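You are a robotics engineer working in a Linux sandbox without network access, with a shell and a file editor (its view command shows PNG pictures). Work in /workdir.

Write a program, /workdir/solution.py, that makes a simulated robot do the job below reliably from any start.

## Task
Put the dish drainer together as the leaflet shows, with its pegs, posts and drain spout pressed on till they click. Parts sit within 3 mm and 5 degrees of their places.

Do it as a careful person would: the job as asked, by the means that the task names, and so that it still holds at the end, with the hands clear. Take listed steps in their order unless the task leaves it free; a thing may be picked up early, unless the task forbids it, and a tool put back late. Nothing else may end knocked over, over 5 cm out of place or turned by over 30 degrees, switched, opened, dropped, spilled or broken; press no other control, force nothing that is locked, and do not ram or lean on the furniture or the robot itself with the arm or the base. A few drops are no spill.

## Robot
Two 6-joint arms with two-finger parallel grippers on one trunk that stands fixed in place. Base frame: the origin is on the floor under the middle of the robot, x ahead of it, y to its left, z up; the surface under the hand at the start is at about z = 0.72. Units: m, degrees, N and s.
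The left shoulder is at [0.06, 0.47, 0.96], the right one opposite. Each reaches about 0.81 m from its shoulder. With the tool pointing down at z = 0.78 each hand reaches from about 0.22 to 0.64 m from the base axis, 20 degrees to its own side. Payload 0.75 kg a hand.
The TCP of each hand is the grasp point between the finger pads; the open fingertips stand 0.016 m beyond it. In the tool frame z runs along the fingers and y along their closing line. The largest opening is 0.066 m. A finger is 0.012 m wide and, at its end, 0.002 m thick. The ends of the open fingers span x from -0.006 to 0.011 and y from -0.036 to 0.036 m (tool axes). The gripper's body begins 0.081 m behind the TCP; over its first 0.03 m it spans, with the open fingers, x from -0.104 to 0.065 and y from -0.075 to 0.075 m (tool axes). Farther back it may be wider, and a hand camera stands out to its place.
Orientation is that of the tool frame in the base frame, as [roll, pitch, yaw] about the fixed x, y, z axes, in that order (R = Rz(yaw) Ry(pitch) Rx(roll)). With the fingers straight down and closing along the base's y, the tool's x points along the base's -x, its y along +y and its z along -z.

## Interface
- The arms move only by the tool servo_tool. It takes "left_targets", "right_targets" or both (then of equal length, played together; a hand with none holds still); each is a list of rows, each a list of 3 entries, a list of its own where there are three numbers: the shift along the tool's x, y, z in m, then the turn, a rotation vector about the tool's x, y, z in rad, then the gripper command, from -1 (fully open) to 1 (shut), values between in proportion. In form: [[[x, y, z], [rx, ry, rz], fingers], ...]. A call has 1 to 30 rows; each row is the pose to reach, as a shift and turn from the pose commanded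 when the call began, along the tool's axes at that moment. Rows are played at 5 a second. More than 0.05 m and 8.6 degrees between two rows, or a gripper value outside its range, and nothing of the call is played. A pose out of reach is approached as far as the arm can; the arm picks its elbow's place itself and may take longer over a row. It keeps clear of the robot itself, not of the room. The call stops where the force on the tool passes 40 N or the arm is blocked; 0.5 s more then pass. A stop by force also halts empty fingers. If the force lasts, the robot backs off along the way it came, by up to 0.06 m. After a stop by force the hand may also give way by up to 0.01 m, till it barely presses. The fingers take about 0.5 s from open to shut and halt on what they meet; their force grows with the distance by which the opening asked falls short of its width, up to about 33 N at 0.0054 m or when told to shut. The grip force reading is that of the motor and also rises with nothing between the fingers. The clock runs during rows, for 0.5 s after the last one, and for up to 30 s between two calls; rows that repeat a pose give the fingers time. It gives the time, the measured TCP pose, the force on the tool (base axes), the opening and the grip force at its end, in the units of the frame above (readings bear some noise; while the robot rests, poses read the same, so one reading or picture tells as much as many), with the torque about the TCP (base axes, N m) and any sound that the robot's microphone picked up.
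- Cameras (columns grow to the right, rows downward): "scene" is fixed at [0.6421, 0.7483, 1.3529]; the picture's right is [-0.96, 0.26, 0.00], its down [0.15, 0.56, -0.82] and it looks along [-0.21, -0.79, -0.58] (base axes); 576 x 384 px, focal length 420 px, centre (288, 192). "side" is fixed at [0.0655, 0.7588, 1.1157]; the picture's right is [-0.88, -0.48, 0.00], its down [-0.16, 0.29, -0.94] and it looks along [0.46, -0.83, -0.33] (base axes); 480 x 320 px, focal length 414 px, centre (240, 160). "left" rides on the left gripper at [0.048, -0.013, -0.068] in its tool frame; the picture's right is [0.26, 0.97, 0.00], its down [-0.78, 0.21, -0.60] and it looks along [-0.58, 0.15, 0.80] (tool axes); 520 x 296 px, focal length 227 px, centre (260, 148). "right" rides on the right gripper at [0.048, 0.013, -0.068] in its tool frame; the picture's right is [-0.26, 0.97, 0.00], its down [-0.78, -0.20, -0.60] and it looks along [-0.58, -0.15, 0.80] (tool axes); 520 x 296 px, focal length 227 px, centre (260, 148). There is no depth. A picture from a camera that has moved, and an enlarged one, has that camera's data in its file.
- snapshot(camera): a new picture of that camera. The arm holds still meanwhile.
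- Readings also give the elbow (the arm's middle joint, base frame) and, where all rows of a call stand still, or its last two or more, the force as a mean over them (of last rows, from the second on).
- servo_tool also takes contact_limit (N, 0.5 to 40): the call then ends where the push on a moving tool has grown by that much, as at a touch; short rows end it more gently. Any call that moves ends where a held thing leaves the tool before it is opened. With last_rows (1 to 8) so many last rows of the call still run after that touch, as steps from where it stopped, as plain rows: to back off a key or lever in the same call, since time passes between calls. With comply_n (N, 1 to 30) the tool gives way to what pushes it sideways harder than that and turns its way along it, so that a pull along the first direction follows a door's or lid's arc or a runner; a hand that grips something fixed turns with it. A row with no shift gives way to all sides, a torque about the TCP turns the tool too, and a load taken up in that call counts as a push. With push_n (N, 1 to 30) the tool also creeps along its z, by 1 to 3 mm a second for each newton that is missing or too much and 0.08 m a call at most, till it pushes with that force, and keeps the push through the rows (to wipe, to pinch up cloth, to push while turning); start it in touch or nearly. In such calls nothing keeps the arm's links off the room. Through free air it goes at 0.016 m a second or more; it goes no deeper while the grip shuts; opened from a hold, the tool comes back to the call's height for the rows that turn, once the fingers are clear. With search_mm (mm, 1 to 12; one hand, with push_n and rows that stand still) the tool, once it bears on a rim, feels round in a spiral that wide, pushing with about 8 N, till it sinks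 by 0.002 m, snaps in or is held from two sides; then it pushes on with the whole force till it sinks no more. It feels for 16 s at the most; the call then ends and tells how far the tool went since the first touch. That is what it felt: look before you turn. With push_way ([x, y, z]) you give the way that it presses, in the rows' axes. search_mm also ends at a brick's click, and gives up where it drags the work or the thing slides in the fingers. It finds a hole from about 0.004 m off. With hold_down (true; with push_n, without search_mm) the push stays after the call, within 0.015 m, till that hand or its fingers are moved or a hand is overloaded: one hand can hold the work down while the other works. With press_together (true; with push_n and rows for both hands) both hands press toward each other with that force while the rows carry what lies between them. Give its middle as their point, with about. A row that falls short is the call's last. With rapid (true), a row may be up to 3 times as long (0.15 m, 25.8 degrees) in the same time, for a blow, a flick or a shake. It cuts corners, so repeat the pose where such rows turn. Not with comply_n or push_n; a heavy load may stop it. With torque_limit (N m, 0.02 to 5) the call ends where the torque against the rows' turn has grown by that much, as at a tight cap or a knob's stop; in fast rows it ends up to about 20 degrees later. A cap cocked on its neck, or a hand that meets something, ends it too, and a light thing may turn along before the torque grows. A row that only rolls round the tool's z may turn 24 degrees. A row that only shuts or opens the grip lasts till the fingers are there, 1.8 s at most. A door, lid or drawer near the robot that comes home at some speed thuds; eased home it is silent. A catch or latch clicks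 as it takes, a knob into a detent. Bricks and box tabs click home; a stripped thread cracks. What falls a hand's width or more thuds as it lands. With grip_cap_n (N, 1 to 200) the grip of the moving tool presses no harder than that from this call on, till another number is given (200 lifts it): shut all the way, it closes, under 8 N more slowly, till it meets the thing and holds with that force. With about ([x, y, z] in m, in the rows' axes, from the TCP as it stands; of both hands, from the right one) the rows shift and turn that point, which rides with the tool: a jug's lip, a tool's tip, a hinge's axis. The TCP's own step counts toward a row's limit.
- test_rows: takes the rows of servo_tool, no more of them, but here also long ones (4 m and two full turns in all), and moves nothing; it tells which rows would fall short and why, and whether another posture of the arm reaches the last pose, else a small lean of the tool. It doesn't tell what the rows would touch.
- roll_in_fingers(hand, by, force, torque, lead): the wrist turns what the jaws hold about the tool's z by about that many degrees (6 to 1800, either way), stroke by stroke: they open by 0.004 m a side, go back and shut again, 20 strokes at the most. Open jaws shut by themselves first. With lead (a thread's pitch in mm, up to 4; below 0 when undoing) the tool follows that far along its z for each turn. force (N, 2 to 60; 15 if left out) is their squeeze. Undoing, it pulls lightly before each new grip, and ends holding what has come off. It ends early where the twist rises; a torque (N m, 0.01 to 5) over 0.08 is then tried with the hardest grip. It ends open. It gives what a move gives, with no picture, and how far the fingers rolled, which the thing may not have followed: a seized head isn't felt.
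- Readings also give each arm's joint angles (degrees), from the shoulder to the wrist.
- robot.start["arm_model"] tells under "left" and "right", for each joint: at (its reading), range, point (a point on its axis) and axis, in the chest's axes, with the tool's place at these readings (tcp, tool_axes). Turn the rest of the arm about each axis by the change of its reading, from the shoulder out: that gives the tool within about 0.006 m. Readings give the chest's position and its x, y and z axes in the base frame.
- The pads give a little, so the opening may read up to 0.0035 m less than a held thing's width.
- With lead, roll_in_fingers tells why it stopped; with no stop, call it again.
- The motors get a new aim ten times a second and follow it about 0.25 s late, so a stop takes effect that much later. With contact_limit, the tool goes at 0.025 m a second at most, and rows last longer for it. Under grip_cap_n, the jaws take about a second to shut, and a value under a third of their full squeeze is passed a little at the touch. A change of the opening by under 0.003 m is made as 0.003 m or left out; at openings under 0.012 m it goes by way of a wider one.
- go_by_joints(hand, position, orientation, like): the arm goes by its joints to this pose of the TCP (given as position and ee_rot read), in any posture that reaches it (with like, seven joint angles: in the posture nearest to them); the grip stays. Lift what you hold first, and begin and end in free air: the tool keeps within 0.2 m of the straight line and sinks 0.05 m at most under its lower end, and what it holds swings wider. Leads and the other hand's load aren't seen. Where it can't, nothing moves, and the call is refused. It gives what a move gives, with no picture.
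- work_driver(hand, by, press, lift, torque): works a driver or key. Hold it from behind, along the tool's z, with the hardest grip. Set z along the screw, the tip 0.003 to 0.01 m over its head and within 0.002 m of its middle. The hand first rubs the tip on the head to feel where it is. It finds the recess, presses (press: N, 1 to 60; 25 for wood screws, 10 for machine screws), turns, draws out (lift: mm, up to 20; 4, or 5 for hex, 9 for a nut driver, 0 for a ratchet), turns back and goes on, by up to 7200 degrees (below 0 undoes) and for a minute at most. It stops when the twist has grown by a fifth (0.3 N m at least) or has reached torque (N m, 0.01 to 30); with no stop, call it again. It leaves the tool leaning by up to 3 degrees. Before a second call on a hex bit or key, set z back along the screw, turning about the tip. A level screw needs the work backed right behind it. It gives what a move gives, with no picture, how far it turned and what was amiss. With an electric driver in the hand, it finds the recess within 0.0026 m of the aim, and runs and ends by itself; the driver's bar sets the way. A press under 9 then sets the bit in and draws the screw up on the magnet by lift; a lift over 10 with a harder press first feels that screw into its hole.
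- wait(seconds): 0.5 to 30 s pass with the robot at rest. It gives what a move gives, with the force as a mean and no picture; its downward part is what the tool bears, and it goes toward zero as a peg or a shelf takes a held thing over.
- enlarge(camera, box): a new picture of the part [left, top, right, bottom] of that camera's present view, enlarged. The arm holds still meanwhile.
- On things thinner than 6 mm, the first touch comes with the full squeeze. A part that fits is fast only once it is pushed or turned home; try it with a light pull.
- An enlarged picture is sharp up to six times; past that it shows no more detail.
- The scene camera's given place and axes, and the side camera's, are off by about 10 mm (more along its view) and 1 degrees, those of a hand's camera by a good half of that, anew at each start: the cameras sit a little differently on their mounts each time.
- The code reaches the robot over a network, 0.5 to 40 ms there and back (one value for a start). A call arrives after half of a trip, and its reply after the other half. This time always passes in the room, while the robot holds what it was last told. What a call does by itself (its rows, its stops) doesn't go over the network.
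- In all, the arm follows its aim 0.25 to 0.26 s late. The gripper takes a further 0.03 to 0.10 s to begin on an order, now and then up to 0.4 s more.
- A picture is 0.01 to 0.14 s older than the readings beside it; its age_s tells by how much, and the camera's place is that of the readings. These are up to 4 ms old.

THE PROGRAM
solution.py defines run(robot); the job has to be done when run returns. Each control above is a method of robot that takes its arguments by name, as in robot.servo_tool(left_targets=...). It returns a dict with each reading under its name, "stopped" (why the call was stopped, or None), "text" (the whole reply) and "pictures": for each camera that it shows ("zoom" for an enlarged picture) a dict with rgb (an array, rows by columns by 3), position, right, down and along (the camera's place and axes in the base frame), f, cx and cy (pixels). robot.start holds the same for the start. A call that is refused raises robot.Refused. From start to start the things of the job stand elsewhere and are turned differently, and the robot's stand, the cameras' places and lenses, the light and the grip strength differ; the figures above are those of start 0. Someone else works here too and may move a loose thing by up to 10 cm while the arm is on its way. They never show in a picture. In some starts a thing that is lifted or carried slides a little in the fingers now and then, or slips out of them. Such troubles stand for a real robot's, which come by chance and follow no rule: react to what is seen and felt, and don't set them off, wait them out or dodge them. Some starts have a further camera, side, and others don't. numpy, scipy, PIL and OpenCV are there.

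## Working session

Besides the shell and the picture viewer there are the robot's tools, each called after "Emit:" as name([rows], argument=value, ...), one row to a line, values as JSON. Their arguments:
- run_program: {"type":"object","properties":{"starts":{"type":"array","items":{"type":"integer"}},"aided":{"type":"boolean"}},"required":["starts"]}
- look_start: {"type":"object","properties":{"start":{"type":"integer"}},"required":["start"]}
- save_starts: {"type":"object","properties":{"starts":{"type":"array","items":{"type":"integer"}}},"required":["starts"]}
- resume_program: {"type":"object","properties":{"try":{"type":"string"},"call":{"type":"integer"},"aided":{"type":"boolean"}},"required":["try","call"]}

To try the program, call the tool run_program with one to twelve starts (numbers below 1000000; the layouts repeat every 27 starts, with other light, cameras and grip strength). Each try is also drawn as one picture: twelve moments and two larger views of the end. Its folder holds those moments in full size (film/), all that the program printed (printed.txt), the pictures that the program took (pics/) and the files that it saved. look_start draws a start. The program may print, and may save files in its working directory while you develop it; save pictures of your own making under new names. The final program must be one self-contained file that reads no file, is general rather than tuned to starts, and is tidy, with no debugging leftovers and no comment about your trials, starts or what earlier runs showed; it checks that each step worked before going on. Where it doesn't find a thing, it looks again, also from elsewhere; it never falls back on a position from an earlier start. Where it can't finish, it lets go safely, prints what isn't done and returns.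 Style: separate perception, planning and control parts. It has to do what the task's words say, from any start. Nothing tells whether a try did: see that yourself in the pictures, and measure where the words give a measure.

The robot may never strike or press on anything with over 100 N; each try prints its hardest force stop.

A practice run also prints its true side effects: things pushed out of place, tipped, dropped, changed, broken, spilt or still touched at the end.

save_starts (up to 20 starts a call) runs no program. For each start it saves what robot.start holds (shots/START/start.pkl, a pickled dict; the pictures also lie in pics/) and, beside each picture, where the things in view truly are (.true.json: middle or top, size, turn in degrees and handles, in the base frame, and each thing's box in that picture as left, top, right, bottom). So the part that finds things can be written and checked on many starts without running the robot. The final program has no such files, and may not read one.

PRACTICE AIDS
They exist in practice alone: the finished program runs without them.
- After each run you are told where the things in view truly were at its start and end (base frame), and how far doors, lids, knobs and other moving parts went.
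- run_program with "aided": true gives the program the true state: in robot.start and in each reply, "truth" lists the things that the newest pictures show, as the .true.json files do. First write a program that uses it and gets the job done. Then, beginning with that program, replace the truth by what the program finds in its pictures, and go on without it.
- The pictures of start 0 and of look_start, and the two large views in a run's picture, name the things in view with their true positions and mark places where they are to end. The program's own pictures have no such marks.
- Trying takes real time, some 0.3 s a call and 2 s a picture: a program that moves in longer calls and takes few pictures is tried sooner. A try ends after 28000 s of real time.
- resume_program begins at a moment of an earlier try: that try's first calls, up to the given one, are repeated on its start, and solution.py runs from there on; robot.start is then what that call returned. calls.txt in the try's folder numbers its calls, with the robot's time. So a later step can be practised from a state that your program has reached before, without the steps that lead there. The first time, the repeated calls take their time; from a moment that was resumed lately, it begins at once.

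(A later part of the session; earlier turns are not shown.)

```bash
cd /workdir && cut -c1-200 runs/021_start8/log.txt | grep -v " aim \| peck \| sink \| press "
```

```text
[2s L-1] scan [0.47 0.  ] [0.2  1.13 0.31] {'anyhow': False}
[8s L2] FOUND tray [0.69, 0.68, 0.66] [377.35 -31.26 747.88] yaw 1 up 1.00 cov 0.84 33s
[8s L2] no leaflet [0.49]  9s
[8s L2] no hoop board [0.38]  8s
[8s L2] no cup [0.39, 0.29]  10s
[8s L2] no rail [0.43, 0.42]  15s
[8s L2] no rail [0.45, 0.45]  15s
[8s L2] no spout [0.13, 0.05, 0.1]  7s
[8s L2] scan [0.42 0.34] [0.2  1.13 0.31] {'anyhow': False}
[48s L3] no leaflet [0.02, 0.07]  12s
[48s L3] no hoop board [0.39, 0.38]  11s
[48s L3] no divider stand [0.48]  6s
[48s L3] no spout [0.03, 0.03, 0.01]  12s
[48s L3] scan [ 0.5  -0.34] [0.2  1.13 0.31] {'anyhow': False}
[81s L4] no leaflet [0.14]  9s
[81s L4] no cup [0.08, 0.09]  11s
[81s L4] no rail [0.14, 0.2, 0.15]  16s
[81s L4] no rail [0.17, 0.21]  13s
[81s L4] no spout [0.25, 0.21, 0.25]  8s
[81s L4] scan [0.7 0. ] [0.2  1.13 0.31] {'anyhow': False}
[116s L5] no leaflet [0.38]  10s
[116s L5] no rail [0.26]  16s
[116s L5] no rail [0.24]  8s
[116s L5] no spout [0.17, 0.07]  6s
[116s L5] scan [ 0.28 -0.15] [0.2  1.13 0.31] {'anyhow': False}
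[152s L6] no peg board [0.34]  7s
[152s L6] no rail [0.32, 0.31]  15s
[152s L6] no rail [0.28, 0.34]  11s
[152s L6] no spout [0.03, 0.07]  8s
[152s L6] scan [0.28 0.15] [0.2  1.13 0.31] {'anyhow': False}
[184s L7] no leaflet [0.21, 0.15, 0.16]  17s
[184s L7] no hoop board [0.46]  8s
[184s L9] FOUND divider stand [0.51] [284.07 307.43 729.94] yaw 1 up 1.00 cov 0.82 8s
[184s L9] no cup [0.24, 0.14]  8s
[184s L9] no rail [0.34, 0.4]  13s
[184s L9] no rail [0.4, 0.41]  13s
[184s L9] no spout [0.13, 0.14]  7s
[184s L9] scan [0.66 0.42] [0.2  1.13 0.31] {'anyhow': False}
[216s L10] no leaflet [0.42]  5s
[216s L10] no cup [0.06, 0.0, 0.03]  11s
[216s L10] no spout [0.05, 0.0]  8s
[216s L10] scan [ 0.66 -0.42] [0.2  1.13 0.31] {'anyhow': False}
[242s L11] no leaflet [0.3]  7s
[242s L11] no peg board [0.36]  6s
[242s L11] no rail [0.19, 0.19, 0.14]  22s
[242s L11] no rail [0.17, 0.2, 0.19]  17s
[242s L11] no spout [0.11, 0.03]  7s
[242s L11] scan [0.32 0.55] [0.2  1.13 0.31] {'anyhow': False}
[280s L12] no leaflet [0.39, 0.19, 0.01]  10s
[280s L12] no rail [0.1, 0.31, 0.11]  15s
[280s L12] no rail [0.11, 0.28]  9s
[280s L12] no spout [0.0]  2s
[280s L12] scan [ 0.32 -0.55] [0.2  1.13 0.31] {'anyhow': False}
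[315s L13] no leaflet [0.31, 0.32]  14s
[315s L13] no peg board [0.27]  7s
[315s L13] no rail [0.18]  11s
[315s L13] no spout [0.09, 0.06, 0.02]  11s
[315s L13] scan [0.47 0.  ] [0.2  0.79 0.31] {'anyhow': True}
[349s L14] no leaflet [0.35]  10s
[349s L14] no hoop board [0.2]  8s
[349s L14] no cup [0.24, 0.21]  8s
[349s L14] no cup [0.28, 0.17, 0.23]  9s
[349s L14] no rail [0.33, 0.29, 0.27]  17s
[349s L14] no rail [0.36, 0.25, 0.16]  18s
[349s L14] no rail [0.3, 0.31]  14s
[349s L14] no rail [0.35, 0.32, 0.23]  18s
[349s L14] no spout [0.06, 0.14]  7s
[349s L14] no spout [0.42, 0.27, 0.11]  8s
[349s L14] scan [0.42 0.34] [0.2  0.79 0.31] {'anyhow': True}
[394s L15] no hoop board [0.4]  10s
[394s L15] no cup [0.11, 0.09]  8s
[394s L15] no cup [0.07, 0.07, 0.08, 0.08]  12s
[394s L15] no rail [0.15, 0.13]  15s
[394s L15] no rail [0.18, 0.13]  12s
[394s L15] no rail [0.17]  8s
[394s L15] no spout [0.03, 0.02, 0.0]  10s
[394s L15] no spout [0.05, 0.07, 0.15]  10s
[394s L15] scan [ 0.5  -0.34] [0.2  0.79 0.31] {'anyhow': True}
[440s L16] no peg board [0.5]  8s
[440s L16] no cup [0.01, 0.09]  10s
[440s L16] no cup [0.17, 0.14, 0.12, 0.12]  13s
[440s L16] no rail [0.21]  9s
[440s L16] no rail [0.23, 0.16, 0.22]  17s
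[440s L16] no rail [0.21, 0.22]  14s
[440s L16] no rail [0.2, 0.16, 0.24]  22s
[440s L16] no spout [0.15, 0.14, 0.04]  10s
[440s L16] no spout [0.27, 0.07, 0.15]  11s
[440s L16] scan [0.7 0. ] [0.2  0.79 0.31] {'anyhow': True}
[480s L17] no leaflet [0.31, 0.35, 0.31]  23s
[480s L17] no cup [0.1, 0.22, 0.13, 0.09]  20s
[480s L17] no rail [0.21, 0.24, 0.2]  20s
[480s L17] no rail [0.29, 0.23, 0.27]  22s
[480s L17] no rail [0.26, 0.21, 0.22]  20s
[480s L17] no rail [0.17, 0.24, 0.2]  20s
[480s L17] no spout [0.17, 0.11, 0.18]  10s
[480s L17] no spout [0.16, 0.17, 0.2]  10s
[480s L17] scan [ 0.28 -0.15] [0.2  0.79 0.31] {'anyhow': True}
[532s L18] no peg board [0.04]  8s
[532s L18] no rail [0.23, 0.25]  24s
[532s L18] no rail [0.42, 0.29, 0.26]  22s
[532s L18] no rail [0.26, 0.23]  18s
[532s L18] no rail [0.4, 0.39, 0.27]  24s
[532s L18] no spout [0.14, 0.12, 0.13]  11s
[532s L18] no spout [0.17, 0.1, 0.11]  10s
[532s L18] scan [0.28 0.15] [0.2  0.79 0.31] {'anyhow': True}
[580s L19] no leaflet [0.27, 0.3, 0.27]  21s
[580s L21] FOUND hoop board [0.56, 0.56] [429.3  260.76 730.49] yaw -179 up 1.00 cov 0.90 14s
[580s L21] no cup [0.2, 0.14, 0.16]  9s
[580s L21] no cup [0.21, 0.26, 0.04, 0.2]  12s
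[580s L21] no rail [0.46]  9s
[580s L21] no rail [0.31, 0.4, 0.36]  20s
[580s L21] no rail [0.27, 0.25, 0.31]  17s
[580s L23] FOUND rail [0.45, 0.27, 0.51] [183.27 169.96 730.11] yaw -93 up 0.48 cov 0.67 26s
[580s L23] no spout [0.03, 0.04]  6s
[580s L23] no spout [0.23, 0.21, 0.18]  10s
[580s L23] scan [0.66 0.42] [0.2  0.79 0.31] {'anyhow': True}
[628s L24] no leaflet [0.2, 0.26]  13s
[628s L24] no cup [0.09, 0.07, 0.01, 0.09]  13s
[628s L24] no rail [0.01, 0.02, 0.02]  11s
[628s L24] no rail [0.0, 0.08, 0.01]  11s
[628s L24] no spout [0.08, 0.05, 0.05]  9s
[628s L24] scan [ 0.66 -0.42] [0.2  0.79 0.31] {'anyhow': True}
[662s L25] no leaflet [0.37]  10s
[662s L27] FOUND peg board [0.56] [ 455.88 -335.01  729.5 ] yaw 1 up 1.00 cov 0.84 11s
[662s L27] no cup [0.1, 0.08]  11s
[662s L27] no rail [0.26]  9s
[662s L27] no rail [0.29, 0.17, 0.15]  19s
[662s L27] no spout [0.19, 0.23, 0.06]  10s
[662s L27] no spout [0.08, 0.03, 0.22]  10s
[662s L27] scan [0.32 0.55] [0.2  0.79 0.31] {'anyhow': True}
[706s L28] no leaflet [0.21, 0.21, 0.21]  18s
[706s L28] no cup [0.08, 0.08]  6s
[706s L28] no rail [0.11]  5s
[706s L28] no rail [0.38, 0.31]  8s
[706s L28] no spout [0.02]  3s
[706s L28] no spout [0.2, 0.15, 0.01]  6s
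[706s L28] scan [ 0.32 -0.55] [0.2  0.79 0.31] {'anyhow': True}
[736s L29] no leaflet [0.18]  12s
[736s L29] no spout [0.49]  13s
[736s L29] no spout [0.46]  5s
[736s L31] scan [ 0.1  -0.    0.85] [0.11 1.13 0.16] {'anyhow': True}
[771s L32] no cup [0.09, 0.05]  8s
[771s L34] FOUND rail [0.7] [221.87 -78.93 726.58] yaw -90 up 1.00 cov 0.96 14s
[771s L34] no spout [0.16, 0.01, 0.04]  8s
[771s L34] no spout [0.28, 0.28, 0.31]  8s
[771s L34] scan [ 0.1  -0.    0.85] [0.2  1.13 0.16] {'anyhow': True}
[798s L35] no cup [0.1, 0.13, 0.1]  14s
[798s L35] no cup [0.11, 0.08, 0.04]  13s
[798s L35] no spout [0.06, 0.08, 0.06]  11s
[798s L35] no spout [0.13, 0.08, 0.01]  9s
[798s L35] scan [ 0.1  -0.    0.85] [0.07 0.7  0.16] {'anyhow': True}
[828s L36] no spout [0.0, 0.03]  5s
[828s L36] no spout [0.01, 0.15, 0.0]  5s
[828s L36] scan [ 0.1  -0.    0.85] [0.11 1.4  0.16] {'anyhow': True}
[839s L37] no spout [0.18, 0.07]  8s
[839s L37] no spout [0.19, 0.17, 0.05]  9s
[839s L37] scan [0.47 0.  ] [0.2  1.05 0.16] {'anyhow': True}
[876s L40] FOUND leaflet [0.53] [681.01 -18.15 853.79] yaw -6 up 1.00 cov 0.80 16s
[876s L42] FOUND cup [0.47, 0.57] [313.88 214.28 759.09] yaw 45 up 1.00 cov 0.39 13s
[876s L42] no spout [0.02, 0.02, 0.17]  10s
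[876s L42] no spout [0.09, 0.14, 0.07]  10s
[876s L42] scan [0.   0.   0.75] [0.11 1.13 0.16] {'anyhow': True}
[918s L42] scan [0.   0.   0.75] [0.2  1.13 0.16] {'anyhow': True}
   TEXT ["left hand out of reach, approached as far as the arm can: row 4 (row 4: the arm would meet the robot's body; short by 0.006 m and 0.0 degrees)"]
[923s L43] no spout [0.05, 0.09, 0.04]  4s
[923s L43] no spout [0.01, 0.01, 0.1]  7s
[923s L43] scan [0.   0.   0.75] [0.07 0.7  0.16] {'anyhow': True}
[931s L43] scan [0.   0.   0.75] [0.11 1.4  0.16] {'anyhow': True}
[936s L43] scan [0.47 0.  ] [0.2  1.05 0.16] {'anyhow': True}
[964s L44] no spout [0.16, 0.12, 0.05]  10s
[964s L44] no spout [0.14, 0.2, 0.12]  11s
[964s L44] scan [0.42 0.34] [0.2  1.05 0.16] {'anyhow': True}
[979s L45] no spout [0.0, 0.05, 0.0]  12s
[979s L45] no spout [0.03, 0.0, 0.06]  10s
[979s L45] scan [ 0.5  -0.34] [0.2  1.05 0.16] {'anyhow': True}
[1010s L48] FOUND spout [0.55] [ 342.17 -351.15  731.97] yaw -109 up -0.06 cov 0.84 9s
[1010s L48] ===== post 2 r tilt 40 roll 0 q [37, 51, 68, -34, 86, 138] at [0, -1, 58] -> r tilt 40 roll 0 q [53, 60, 43, 8, 35, -13]
Trying the post again: no free way for the right arm
[1017s L50] ===== post 2 r tilt 40 roll 0 q [37, 51, 68, -34, 86, 138] at [0, -1, 58] -> r tilt 40 roll 0 q [53, 60, 43, 8, 35, -13]
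Trying the post again: no free way for the right arm
[1037s L52] ===== post 2 r tilt 40 roll 0 q [37, 51, 68, -34, 86, 138] at [0, -1, 58] -> r tilt 40 roll 0 q [53, 60, 43, 8, 35, -13]
Trying the post again: no free way for the right arm
[1043s L54] ===== post 2 r tilt 40 roll -0 q [40, 41, 89, -47, 64, 127] at [1, -1, 58] -> r tilt 40 roll 0 q [53, 60, 43, 8, 35, -13]
[1059s L56] follow post [0.05, 0.03] False
[1059s L57] follow post [0.38, 0.37] True
Trying the post again: the fingers missed the post
[1068s L59] ===== post 2 r tilt 40 roll -0 q [40, 41, 88, -47, 64, 127] at [1, -1, 58] -> r tilt 40 roll 0 q [53, 60, 43, 8, 35, -13]
[1073s L61] follow post [0.09, 0.12] False
[1073s L62] follow post [0.39, 0.38] True
Trying the post again: the fingers missed the post
[1081s L64] ===== post 2 r tilt 40 roll -0 q [40, 41, 89, -47, 64, 127] at [1, -1, 58] -> r tilt 40 roll 0 q [53, 60, 43, 8, 35, -13]
[1086s L66] follow post [0.07, 0.1] False
Trying the post again: the fingers missed the post
[1092s L69] ===== post 2 r tilt 40 roll -0 q [40, 41, 88, -47, 64, 127] at [1, -1, 58] -> r tilt 40 roll 0 q [53, 60, 43, 8, 35, -13]
[1096s L71] follow post [0.05, 0.04] False
[1096s L72] follow post [0.37, 0.39] True
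Trying the post again: the fingers missed the post
[1106s L74] ===== post 2 r tilt 40 roll -0 q [40, 41, 88, -47, 64, 127] at [1, -1, 58] -> r tilt 40 roll 0 q [53, 60, 43, 8, 35, -13]
[1111s L76] follow post [0.04, 0.1] False
[1111s L77] follow post [0.38, 0.37] True
Trying the post again: the fingers missed the post
[1118s L79] ===== post 2 r tilt 40 roll -0 q [40, 41, 88, -47, 64, 127] at [1, -1, 58] -> r tilt 40 roll 0 q [53, 60, 43, 8, 35, -13]
[1123s L81] follow post [0.06, 0.03] False
[1123s L82] follow post [0.38, 0.38] True
Trying the post again: the fingers missed the post
[1130s L84] ===== post 2 r tilt 40 roll 0 q [37, 51, 67, -34, 86, 138] at [0, -1, 58] -> r tilt 40 roll 0 q [53, 60, 43, 8, 35, -13]
[1139s L86] follow post [0.08, 0.05] False
Trying the post again: the fingers missed the post
Not done: post, post, post, post, rail, rail
real 2400.756112098694
```

```bash
cd /workdir && ls && wc -l src/*.py exp/*.py
```

```text
__pycache__
build.sh
exp
pics
runs
shots
solution.py
src
start0
tmp
   106 src/a_geom.py
    48 src/b_arm.py
   142 src/c_shape.py
   215 src/d_models.py
   112 src/e_belief.py
   162 src/f_vision.py
   101 src/fa_find.py
   202 src/g_scene.py
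    69 src/j_parts.py
   304 src/k_plan.py
   124 src/m_control.py
   285 src/n_skill.py
   196 src/p_task.py
    50 exp/collect.py
   144 exp/dev.py
    53 exp/e1.py
    57 exp/e2.py
    15 exp/e3.py
    19 exp/e4.py
    32 exp/e5.py
    13 exp/e6.py
    21 exp/e7.py
   174 exp/eng0.py
    26 exp/fine.py
    39 exp/grip.py
    37 exp/kin0.py
    16 exp/main.py
   122 exp/models0.py
    38 exp/press.py
    38 exp/steps.py
  2960 total
```

```bash
cd /workdir && cat src/a_geom.py src/e_belief.py src/f_vision.py
```

```text
import collections
import contextlib
import functools
import itertools
import math
import re

import cv2
import numpy as np
from scipy import ndimage
from scipy.spatial import ConvexHull
from scipy.spatial.distance import cdist
from scipy.spatial.transform import Rotation

# =============================================================================
# Geometry: poses are 4 x 4 matrices, lengths are in metres, angles in radians.
# =============================================================================

MM = 1e-3
DEG = math.pi / 180
X, Y, Z = np.eye(3)


def unit(v):
    v = np.asarray(v, float)
    return v / np.maximum(np.linalg.norm(v, axis=-1, keepdims=True), 1e-12)


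def norm(v):
    return float(np.linalg.norm(v))


def wrap(angle, period=2 * math.pi):
    return (angle + period / 2) % period - period / 2


def rot(vector):
    """The rotation matrix of a rotation vector."""
    return cv2.Rodrigues(np.asarray(vector, float))[0]


def rotvec(matrix):
    return Rotation.from_matrix(matrix[:3, :3]).as_rotvec()


def pose(position=(0, 0, 0), rotation=None):
    T = np.eye(4)
    T[:3, 3] = position
    if rotation is not None:
        T[:3, :3] = rotation
    return T


def flat_pose(x, y, z, yaw):
    return pose((x, y, z), rot(Z * yaw))


def yaw_of(T):
    return math.atan2(T[1, 0], T[0, 0])


def inv(T):
    return pose(-T[:3, :3].T @ T[:3, 3], T[:3, :3].T)


def apply(T, points):
    return np.asarray(points, float) @ T[:3, :3].T + T[:3, 3]


def shifted(T, shift):
    return pose(T[:3, 3] + shift, T[:3, :3])


def nudged(T, step):
    """T shifted by step[:3] and turned about its own origin by step[3:], in outer axes."""
    return pose(T[:3, 3] + step[:3], rot(step[3:]) @ T[:3, :3])


def between(A, B):
    """The step that nudges pose A onto pose B."""
    return np.r_[B[:3, 3] - A[:3, 3], rotvec(B[:3, :3] @ A[:3, :3].T)]


def skew(v):
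    return np.array([[0, -v[2], v[1]], [v[2], 0, -v[0]], [-v[1], v[0], 0]])


def turn_onto(a, b):
    """The least rotation that takes direction a to direction b."""
    a, b = unit(a), unit(b)
    axis = np.cross(a, b)
    if norm(axis) < 1e-9:
        axis = np.cross(a, X if abs(a[0]) < 0.9 else Y) * 1e-9
    return rot(unit(axis) * math.atan2(norm(np.cross(a, b)), a @ b))


def angle_between(a, b):
    return math.acos(np.clip(unit(a) @ unit(b), -1, 1))


def twists(T):
    """Takes a small step of T in its own axes to the shift at the origin and the turn that it amounts to."""
    matrix = np.zeros((6, 6))
    matrix[:3, :3] = matrix[3:, 3:] = T[:3, :3]
    matrix[:3, 3:] = skew(T[:3, 3]) @ T[:3, :3]
    return matrix


# =============================================================================
# Perception, 1: one Gaussian belief over the errors of arms, cameras and things.
# =============================================================================

def spread(millimetres, degrees):
    return np.r_[np.broadcast_to(millimetres, 3) * MM, np.broadcast_to(degrees, 3) * DEG]


class Frame:
    """A pose relative to a parent frame, or to the robot's base."""

    def __init__(self, local, parent=None):
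        self.local, self.parent, self.slot = local, parent, None

    @property
    def pose(self):
        return self.parent.pose @ self.local if self.parent else self.local

    def own_effect(self):
        return twists(self.pose)

    def correct(self, step):
        self.local = self.local @ pose(step[:3], rot(step[3:]))


class Joints(Frame):
    """An arm: its joints stand off their readings by unknown offsets."""

    def __init__(self, parent):
        super().__init__(pose(), parent)
        self.angles, self.offsets = np.zeros(6), np.zeros(6)

    def read(self, angles):
        self.angles = angles
        self.local = tool_pose(angles + self.offsets)

    def own_effect(self):
        return twists(self.parent.pose) @ jacobian(self.angles + self.offsets, np.zeros(3))

    def correct(self, step):
        self.offsets = self.offsets + step
        self.read(self.angles)


class Thing(Frame):
    def __init__(self, kind, local, parent=None):
        super().__init__(local, parent)
        self.kind, self.shape = kind, SHAPES[kind]

    @property
    def middle(self):
        return apply(self.pose, self.shape.middle)

    def points(self):
        return apply(self.pose, self.shape.points)

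    def solids(self):
        return self.shape.solids.moved(self.pose)


def solids_of(things):
    return Solids.join([thing.solids() for thing in things])


class Belief:
    def __init__(self):
        self.frames, self.cov = [], np.zeros((0, 0))

    def track(self, frame, sigmas, about=None):
        """Begins to estimate a frame afresh."""
        if frame.slot is None:
            frame.slot = slice(len(self.cov), len(self.cov) + 6)
            self.frames.append(frame)
            self.cov = np.pad(self.cov, (0, 6))
        self.loosen(frame, sigmas, about, keep=0.0)
        return frame

    def loosen(self, frame, sigmas, about=None, keep=1.0):
        """Lets a frame have moved by so much, along and round the axes of the pose 'about'."""
        own = np.diag(sigmas) if about is None else twists(inv(frame.pose) @ about) * sigmas
        self.cov[frame.slot] *= keep
        self.cov[:, frame.slot] *= keep
        self.cov[frame.slot, frame.slot] += own @ own.T

    def effect(self, frame):
        """How the frame moves with each of the errors."""
        matrix = np.zeros((6, len(self.cov)))
        while frame:
            if frame.slot:
                matrix[:, frame.slot] = frame.own_effect()
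            frame = frame.parent
        return matrix

    def doubt(self, frame, other, point):
        """The covariance of a point's place in one frame as against another."""
        rows = np.c_[np.eye(3), -skew(point)] @ (self.effect(frame) - self.effect(other))
        return rows @ self.cov @ rows.T

    @contextlib.contextmanager
    def on_trial(self):
        """What is learnt in here is forgotten again."""
        frames, cov, states = list(self.frames), self.cov.copy(), [dict(vars(frame)) for frame in self.frames]
        yield
        self.frames, self.cov = frames, cov
        for frame, state in zip(frames, states):
            vars(frame).update(state)

    def correct(self, step):
        for frame in self.frames:
            frame.correct(step[frame.slot])


# =============================================================================
# Perception, 2: matching the edges of the models with those in the pictures.
# =============================================================================

def paint_of(rgb):
    red, green, blue = np.moveaxis(np.log(rgb + 4), -1, 0)
    redness, yellowness = red - green, green - blue
    warmth = redness + yellowness
    return np.select([redness < -0.36, (redness > 0.46) & (warmth > 0.93), (warmth > 0.8) & (yellowness > 2.6 * redness),
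                      warmth > 0.45, rgb.max(-1) < 58], [TEAL, ORANGE, YELLOW, WOOD, BLACK], BLANK)


# How well the paint of a model (row) goes with the paint that a pixel seems to have (column).
LIKENESS = np.array([
    # blank teal yellow orange wood white metal grey black
    [1.0, 0.0, 0.1, 0.1, 0.4, 0, 0, 0, 0.3],
    [0.0, 1.0, 0.0, 0.0, 0.0, 0, 0, 0, 0.2],
    [0.0, 0.0, 1.0, 0.3, 0.3, 0, 0, 0, 0.0],
    [0.0, 0.0, 0.3, 1.0, 0.3, 0, 0, 0, 0.0],
    [0.3, 0.0, 0.3, 0.5, 1.0, 0, 0, 0, 0.3],
    [1.0, 0.0, 0.0, 0.0, 0.3, 0, 0, 0, 0.1],
    [1.0, 0.3, 0.1, 0.1, 0.5, 0, 0, 0, 0.7],
    [0.8, 0.0, 0.0, 0.0, 0.1, 0, 0, 0, 1.0],
    [0.5, 0.0, 0.0, 0.0, 0.0, 0, 0, 0, 1.0],
    [1.0, 0.2, 0.1, 0.1, 0.1, 0, 0, 0, 0.1]])
STRESS_HUE = (2 * np.eye(3) - 1 / 3).astype(np.float32)
DARK = np.isin(np.arange(10), (GREY, BLACK)).astype(int)


class Picture:
    def __init__(self, shot, camera):
        self.camera, self.f = camera, shot["f"]
        self.centre = np.array([shot["cx"], shot["cy"]]) - 0.5
        self.size = np.array(shot["rgb"].shape[1::-1])
        self.rgb = cv2.GaussianBlur(shot["rgb"].astype(np.float32), (0, 0), 0.7)

    @property
    def eye(self):
        return self.camera.pose[:3, 3]

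    def project(self, points):
        """The pixels and depths of points."""
        local = apply(inv(self.camera.pose), points)
        return local[..., :2] / np.maximum(local[..., 2:], MM) * self.f + self.centre, local[..., 2]

    def rays(self, pixels):
        return np.c_[(pixels - self.centre) / self.f, np.ones(len(pixels))] @ self.camera.pose[:3, :3].T

    def holds(self, pixels, margin):
        return np.all((pixels > margin) & (pixels < self.size - 1 - margin), -1)

    def sample(self, pixels):
        return cv2.remap(self.rgb, pixels.astype(np.float32), None, cv2.INTER_LINEAR, borderMode=cv2.BORDER_REPLICATE)


class Match:
    """A thing's visible edge points in one picture, each with the steps in colour found across it."""
    MODEL_ERROR = spread(0.08, 0.05)

    def __init__(self, belief, picture, thing, solids, narrowing):
        self.picture, self.thing, self.count = picture, thing, 0
        T, camera, eye = thing.pose, picture.camera.pose, picture.eye
        points = apply(T, thing.shape.contour(apply(inv(T), eye)))
        pixels, depth = picture.project(points)
        across = np.cross(unit(points - eye), thing.shape.tangents @ T[:3, :3].T) @ camera[:3, :3]
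        seen = np.nonzero((depth > 0.02) & picture.holds(pixels, 3) & (np.linalg.norm(across, axis=1) > 0.2))[0]
        if len(seen) >= 6:
            seen = seen[solids.cast(eye, points[seen] - eye, 0.3 * MM)[0] > 1]
        if len(seen) < 6:
            return
        points, pixels, across, scale = points[seen], pixels[seen], unit(across[seen, :2]), picture.f / depth[seen]
        slope = np.c_[across, -np.sum(across * (pixels - picture.centre), 1) / picture.f] @ camera[:3, :3].T
        rows = np.c_[slope, np.cross(points, slope)] * scale[:, None]
        self.effect = belief.effect(thing) - belief.effect(picture.camera)
        doubt = np.sqrt(np.sum(rows @ (self.effect @ belief.cov @ self.effect.T) * rows, 1).clip(0))
        sharp = np.hypot(0.7, 0.15 * MM * scale)
        width = np.maximum(doubt * narrowing, sharp)
        aside = across * np.maximum(2, 0.8 * MM * scale)[:, None]
        sides = np.array([solids.cast(eye, picture.rays(pixels + s * aside))[1] for s in (-1, 1)])
        use = (sides[0] != sides[1]) | ((width < 1.5 * MM * scale) & (sides[0] != BLACK))
        if use.sum() < 6:
            return
        self.count, self.indices, self.pixels = use.sum(), seen[use], pixels[use]
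        self.rows, self.doubt, self.sharp = rows[use], doubt[use], sharp[use]
        error = twists(pose(points[use].mean(0))) * self.MODEL_ERROR
        self.error = error @ error.T
        self.find_steps(across[use], sides[:, use], width[use])

    def find_steps(self, across, sides, width):
        reach = int(np.clip(2.5 * width.max(), 3, 70))
        offsets = np.arange(-reach - 3, reach + 4.0)
        grid = self.pixels[:, None] + offsets[:, None] * across[:, None]
        along = across[:, None, ::-1] * (1, -1)
        profile = sum(self.picture.sample(grid + k * along) for k in (-2.4, -1.2, 0, 1.2, 2.4)) / 5
        change = np.linalg.norm((profile[:, 2:] - profile[:, :-2]) @ STRESS_HUE, axis=2)
        before, here, after = change[:, 1:-3], change[:, 2:-2], change[:, 3:-1]
        level, paint = profile.max(2), paint_of(profile)
        contrast = here / (level[:, 3:-3] + 25)
        strength = np.clip((contrast - 0.035) / 0.15, 0, 1) * (here > before) * (here >= after)
        strength *= self.picture.holds(grid[:, 3:-3], 1)
        strength *= LIKENESS[sides[0][:, None], paint[:, 1:-5]] * LIKENESS[sides[1][:, None], paint[:, 5:-1]]
        strength[(DARK[sides[1]] - DARK[sides[0]])[:, None] * (level[:, 5:-1] - level[:, 1:-5]) > 0] *= 0.2
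        blocked = (paint == BLACK).all(1) & ~DARK[sides].any(0)
        self.worth = np.where(sides[0] != sides[1], 1, 0.3) * ~blocked
        places = offsets[3:-3] + np.clip((before - after) / np.minimum(before - 2 * here + after, -1e-6) / 2, -0.5, 0.5)
        best = np.argsort(-strength * (1 + contrast) * np.exp(-(places / width[:, None]) ** 2 / 8), 1)[:, :3]
        self.places, self.strength = np.take_along_axis(places, best, 1), np.take_along_axis(strength, best, 1)

    def evidence(self, step, narrowing):
        """The information matrix and vector, with each point drawn to the steps that lie near it."""
        width = np.maximum(self.doubt * narrowing, self.sharp)
        miss = self.places - (self.rows @ (self.effect @ step))[:, None]
        pull = self.strength * np.exp(-0.5 * (miss / width[:, None]) ** 2)
        self.weights = pull.sum(1) / (pull.sum(1) + 0.15)
        weighted = self.rows.T * self.weights / (2 * width) ** 2
        matrix, vector = weighted @ self.rows, weighted @ ((pull * self.places).sum(1) / (pull.sum(1) + 1e-12))
        limit = self.effect.T @ np.linalg.inv(np.eye(6) + matrix @ self.error)
        return limit @ matrix @ self.effect, limit @ vector


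NARROWINGS = ((1, 0.8, 0.6, 0.5), (0.4, 0.3, 0.22, 0.16), (0.12, 0.08, 0.05, 0.03), (0, 0, 0))
LEAST_SUPPORT = 0.3


def fit(belief, pictures, things, scenery):
    """Corrects the belief till the things' edges lie on those in the pictures. Gives the final matches."""
    size = len(belief.cov)
    moved = np.zeros(size)
    for stage in NARROWINGS:
        solids = solids_of(scenery)
        matches = [Match(belief, picture, thing, solids, stage[0]) for picture in pictures for thing in things]
        matches = [match for match in matches if match.count]
        step = np.zeros(size)
        for narrowing in stage:
            matrix, vector = np.zeros((size, size)), np.zeros(size)
            for match in matches:
                more = match.evidence(step, narrowing)
                if narrowing or match.weights.mean() > LEAST_SUPPORT:
                    matrix += more[0]
                    vector += more[1]
            system = np.eye(size) + belief.cov @ matrix
            step = np.linalg.solve(system, belief.cov @ vector - moved)
        belief.correct(step)
        moved += step
    cov = np.linalg.solve(system, belief.cov)
    belief.cov = (cov + cov.T) / 2
    return matches


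def support(matches, things):
    """How far the pictures bear the things out, from 0 to about 0.8; None where they hardly show them."""
    counts = np.array([(0, 0)] + [(match.weights @ match.worth, match.worth.sum()) for match in matches if match.thing in things])
    borne, shown = (counts / (counts[:, 1:] + 25)).sum(0)
    return borne / shown if shown > 0.5 else None


def coverage(matches, thing):
    """The share of a thing's edge points that some picture bears out."""
    borne = {k for match in matches if match.thing is thing for k in match.indices[match.weights > 0.4]}
    return len(borne) / len(thing.shape.points)
```

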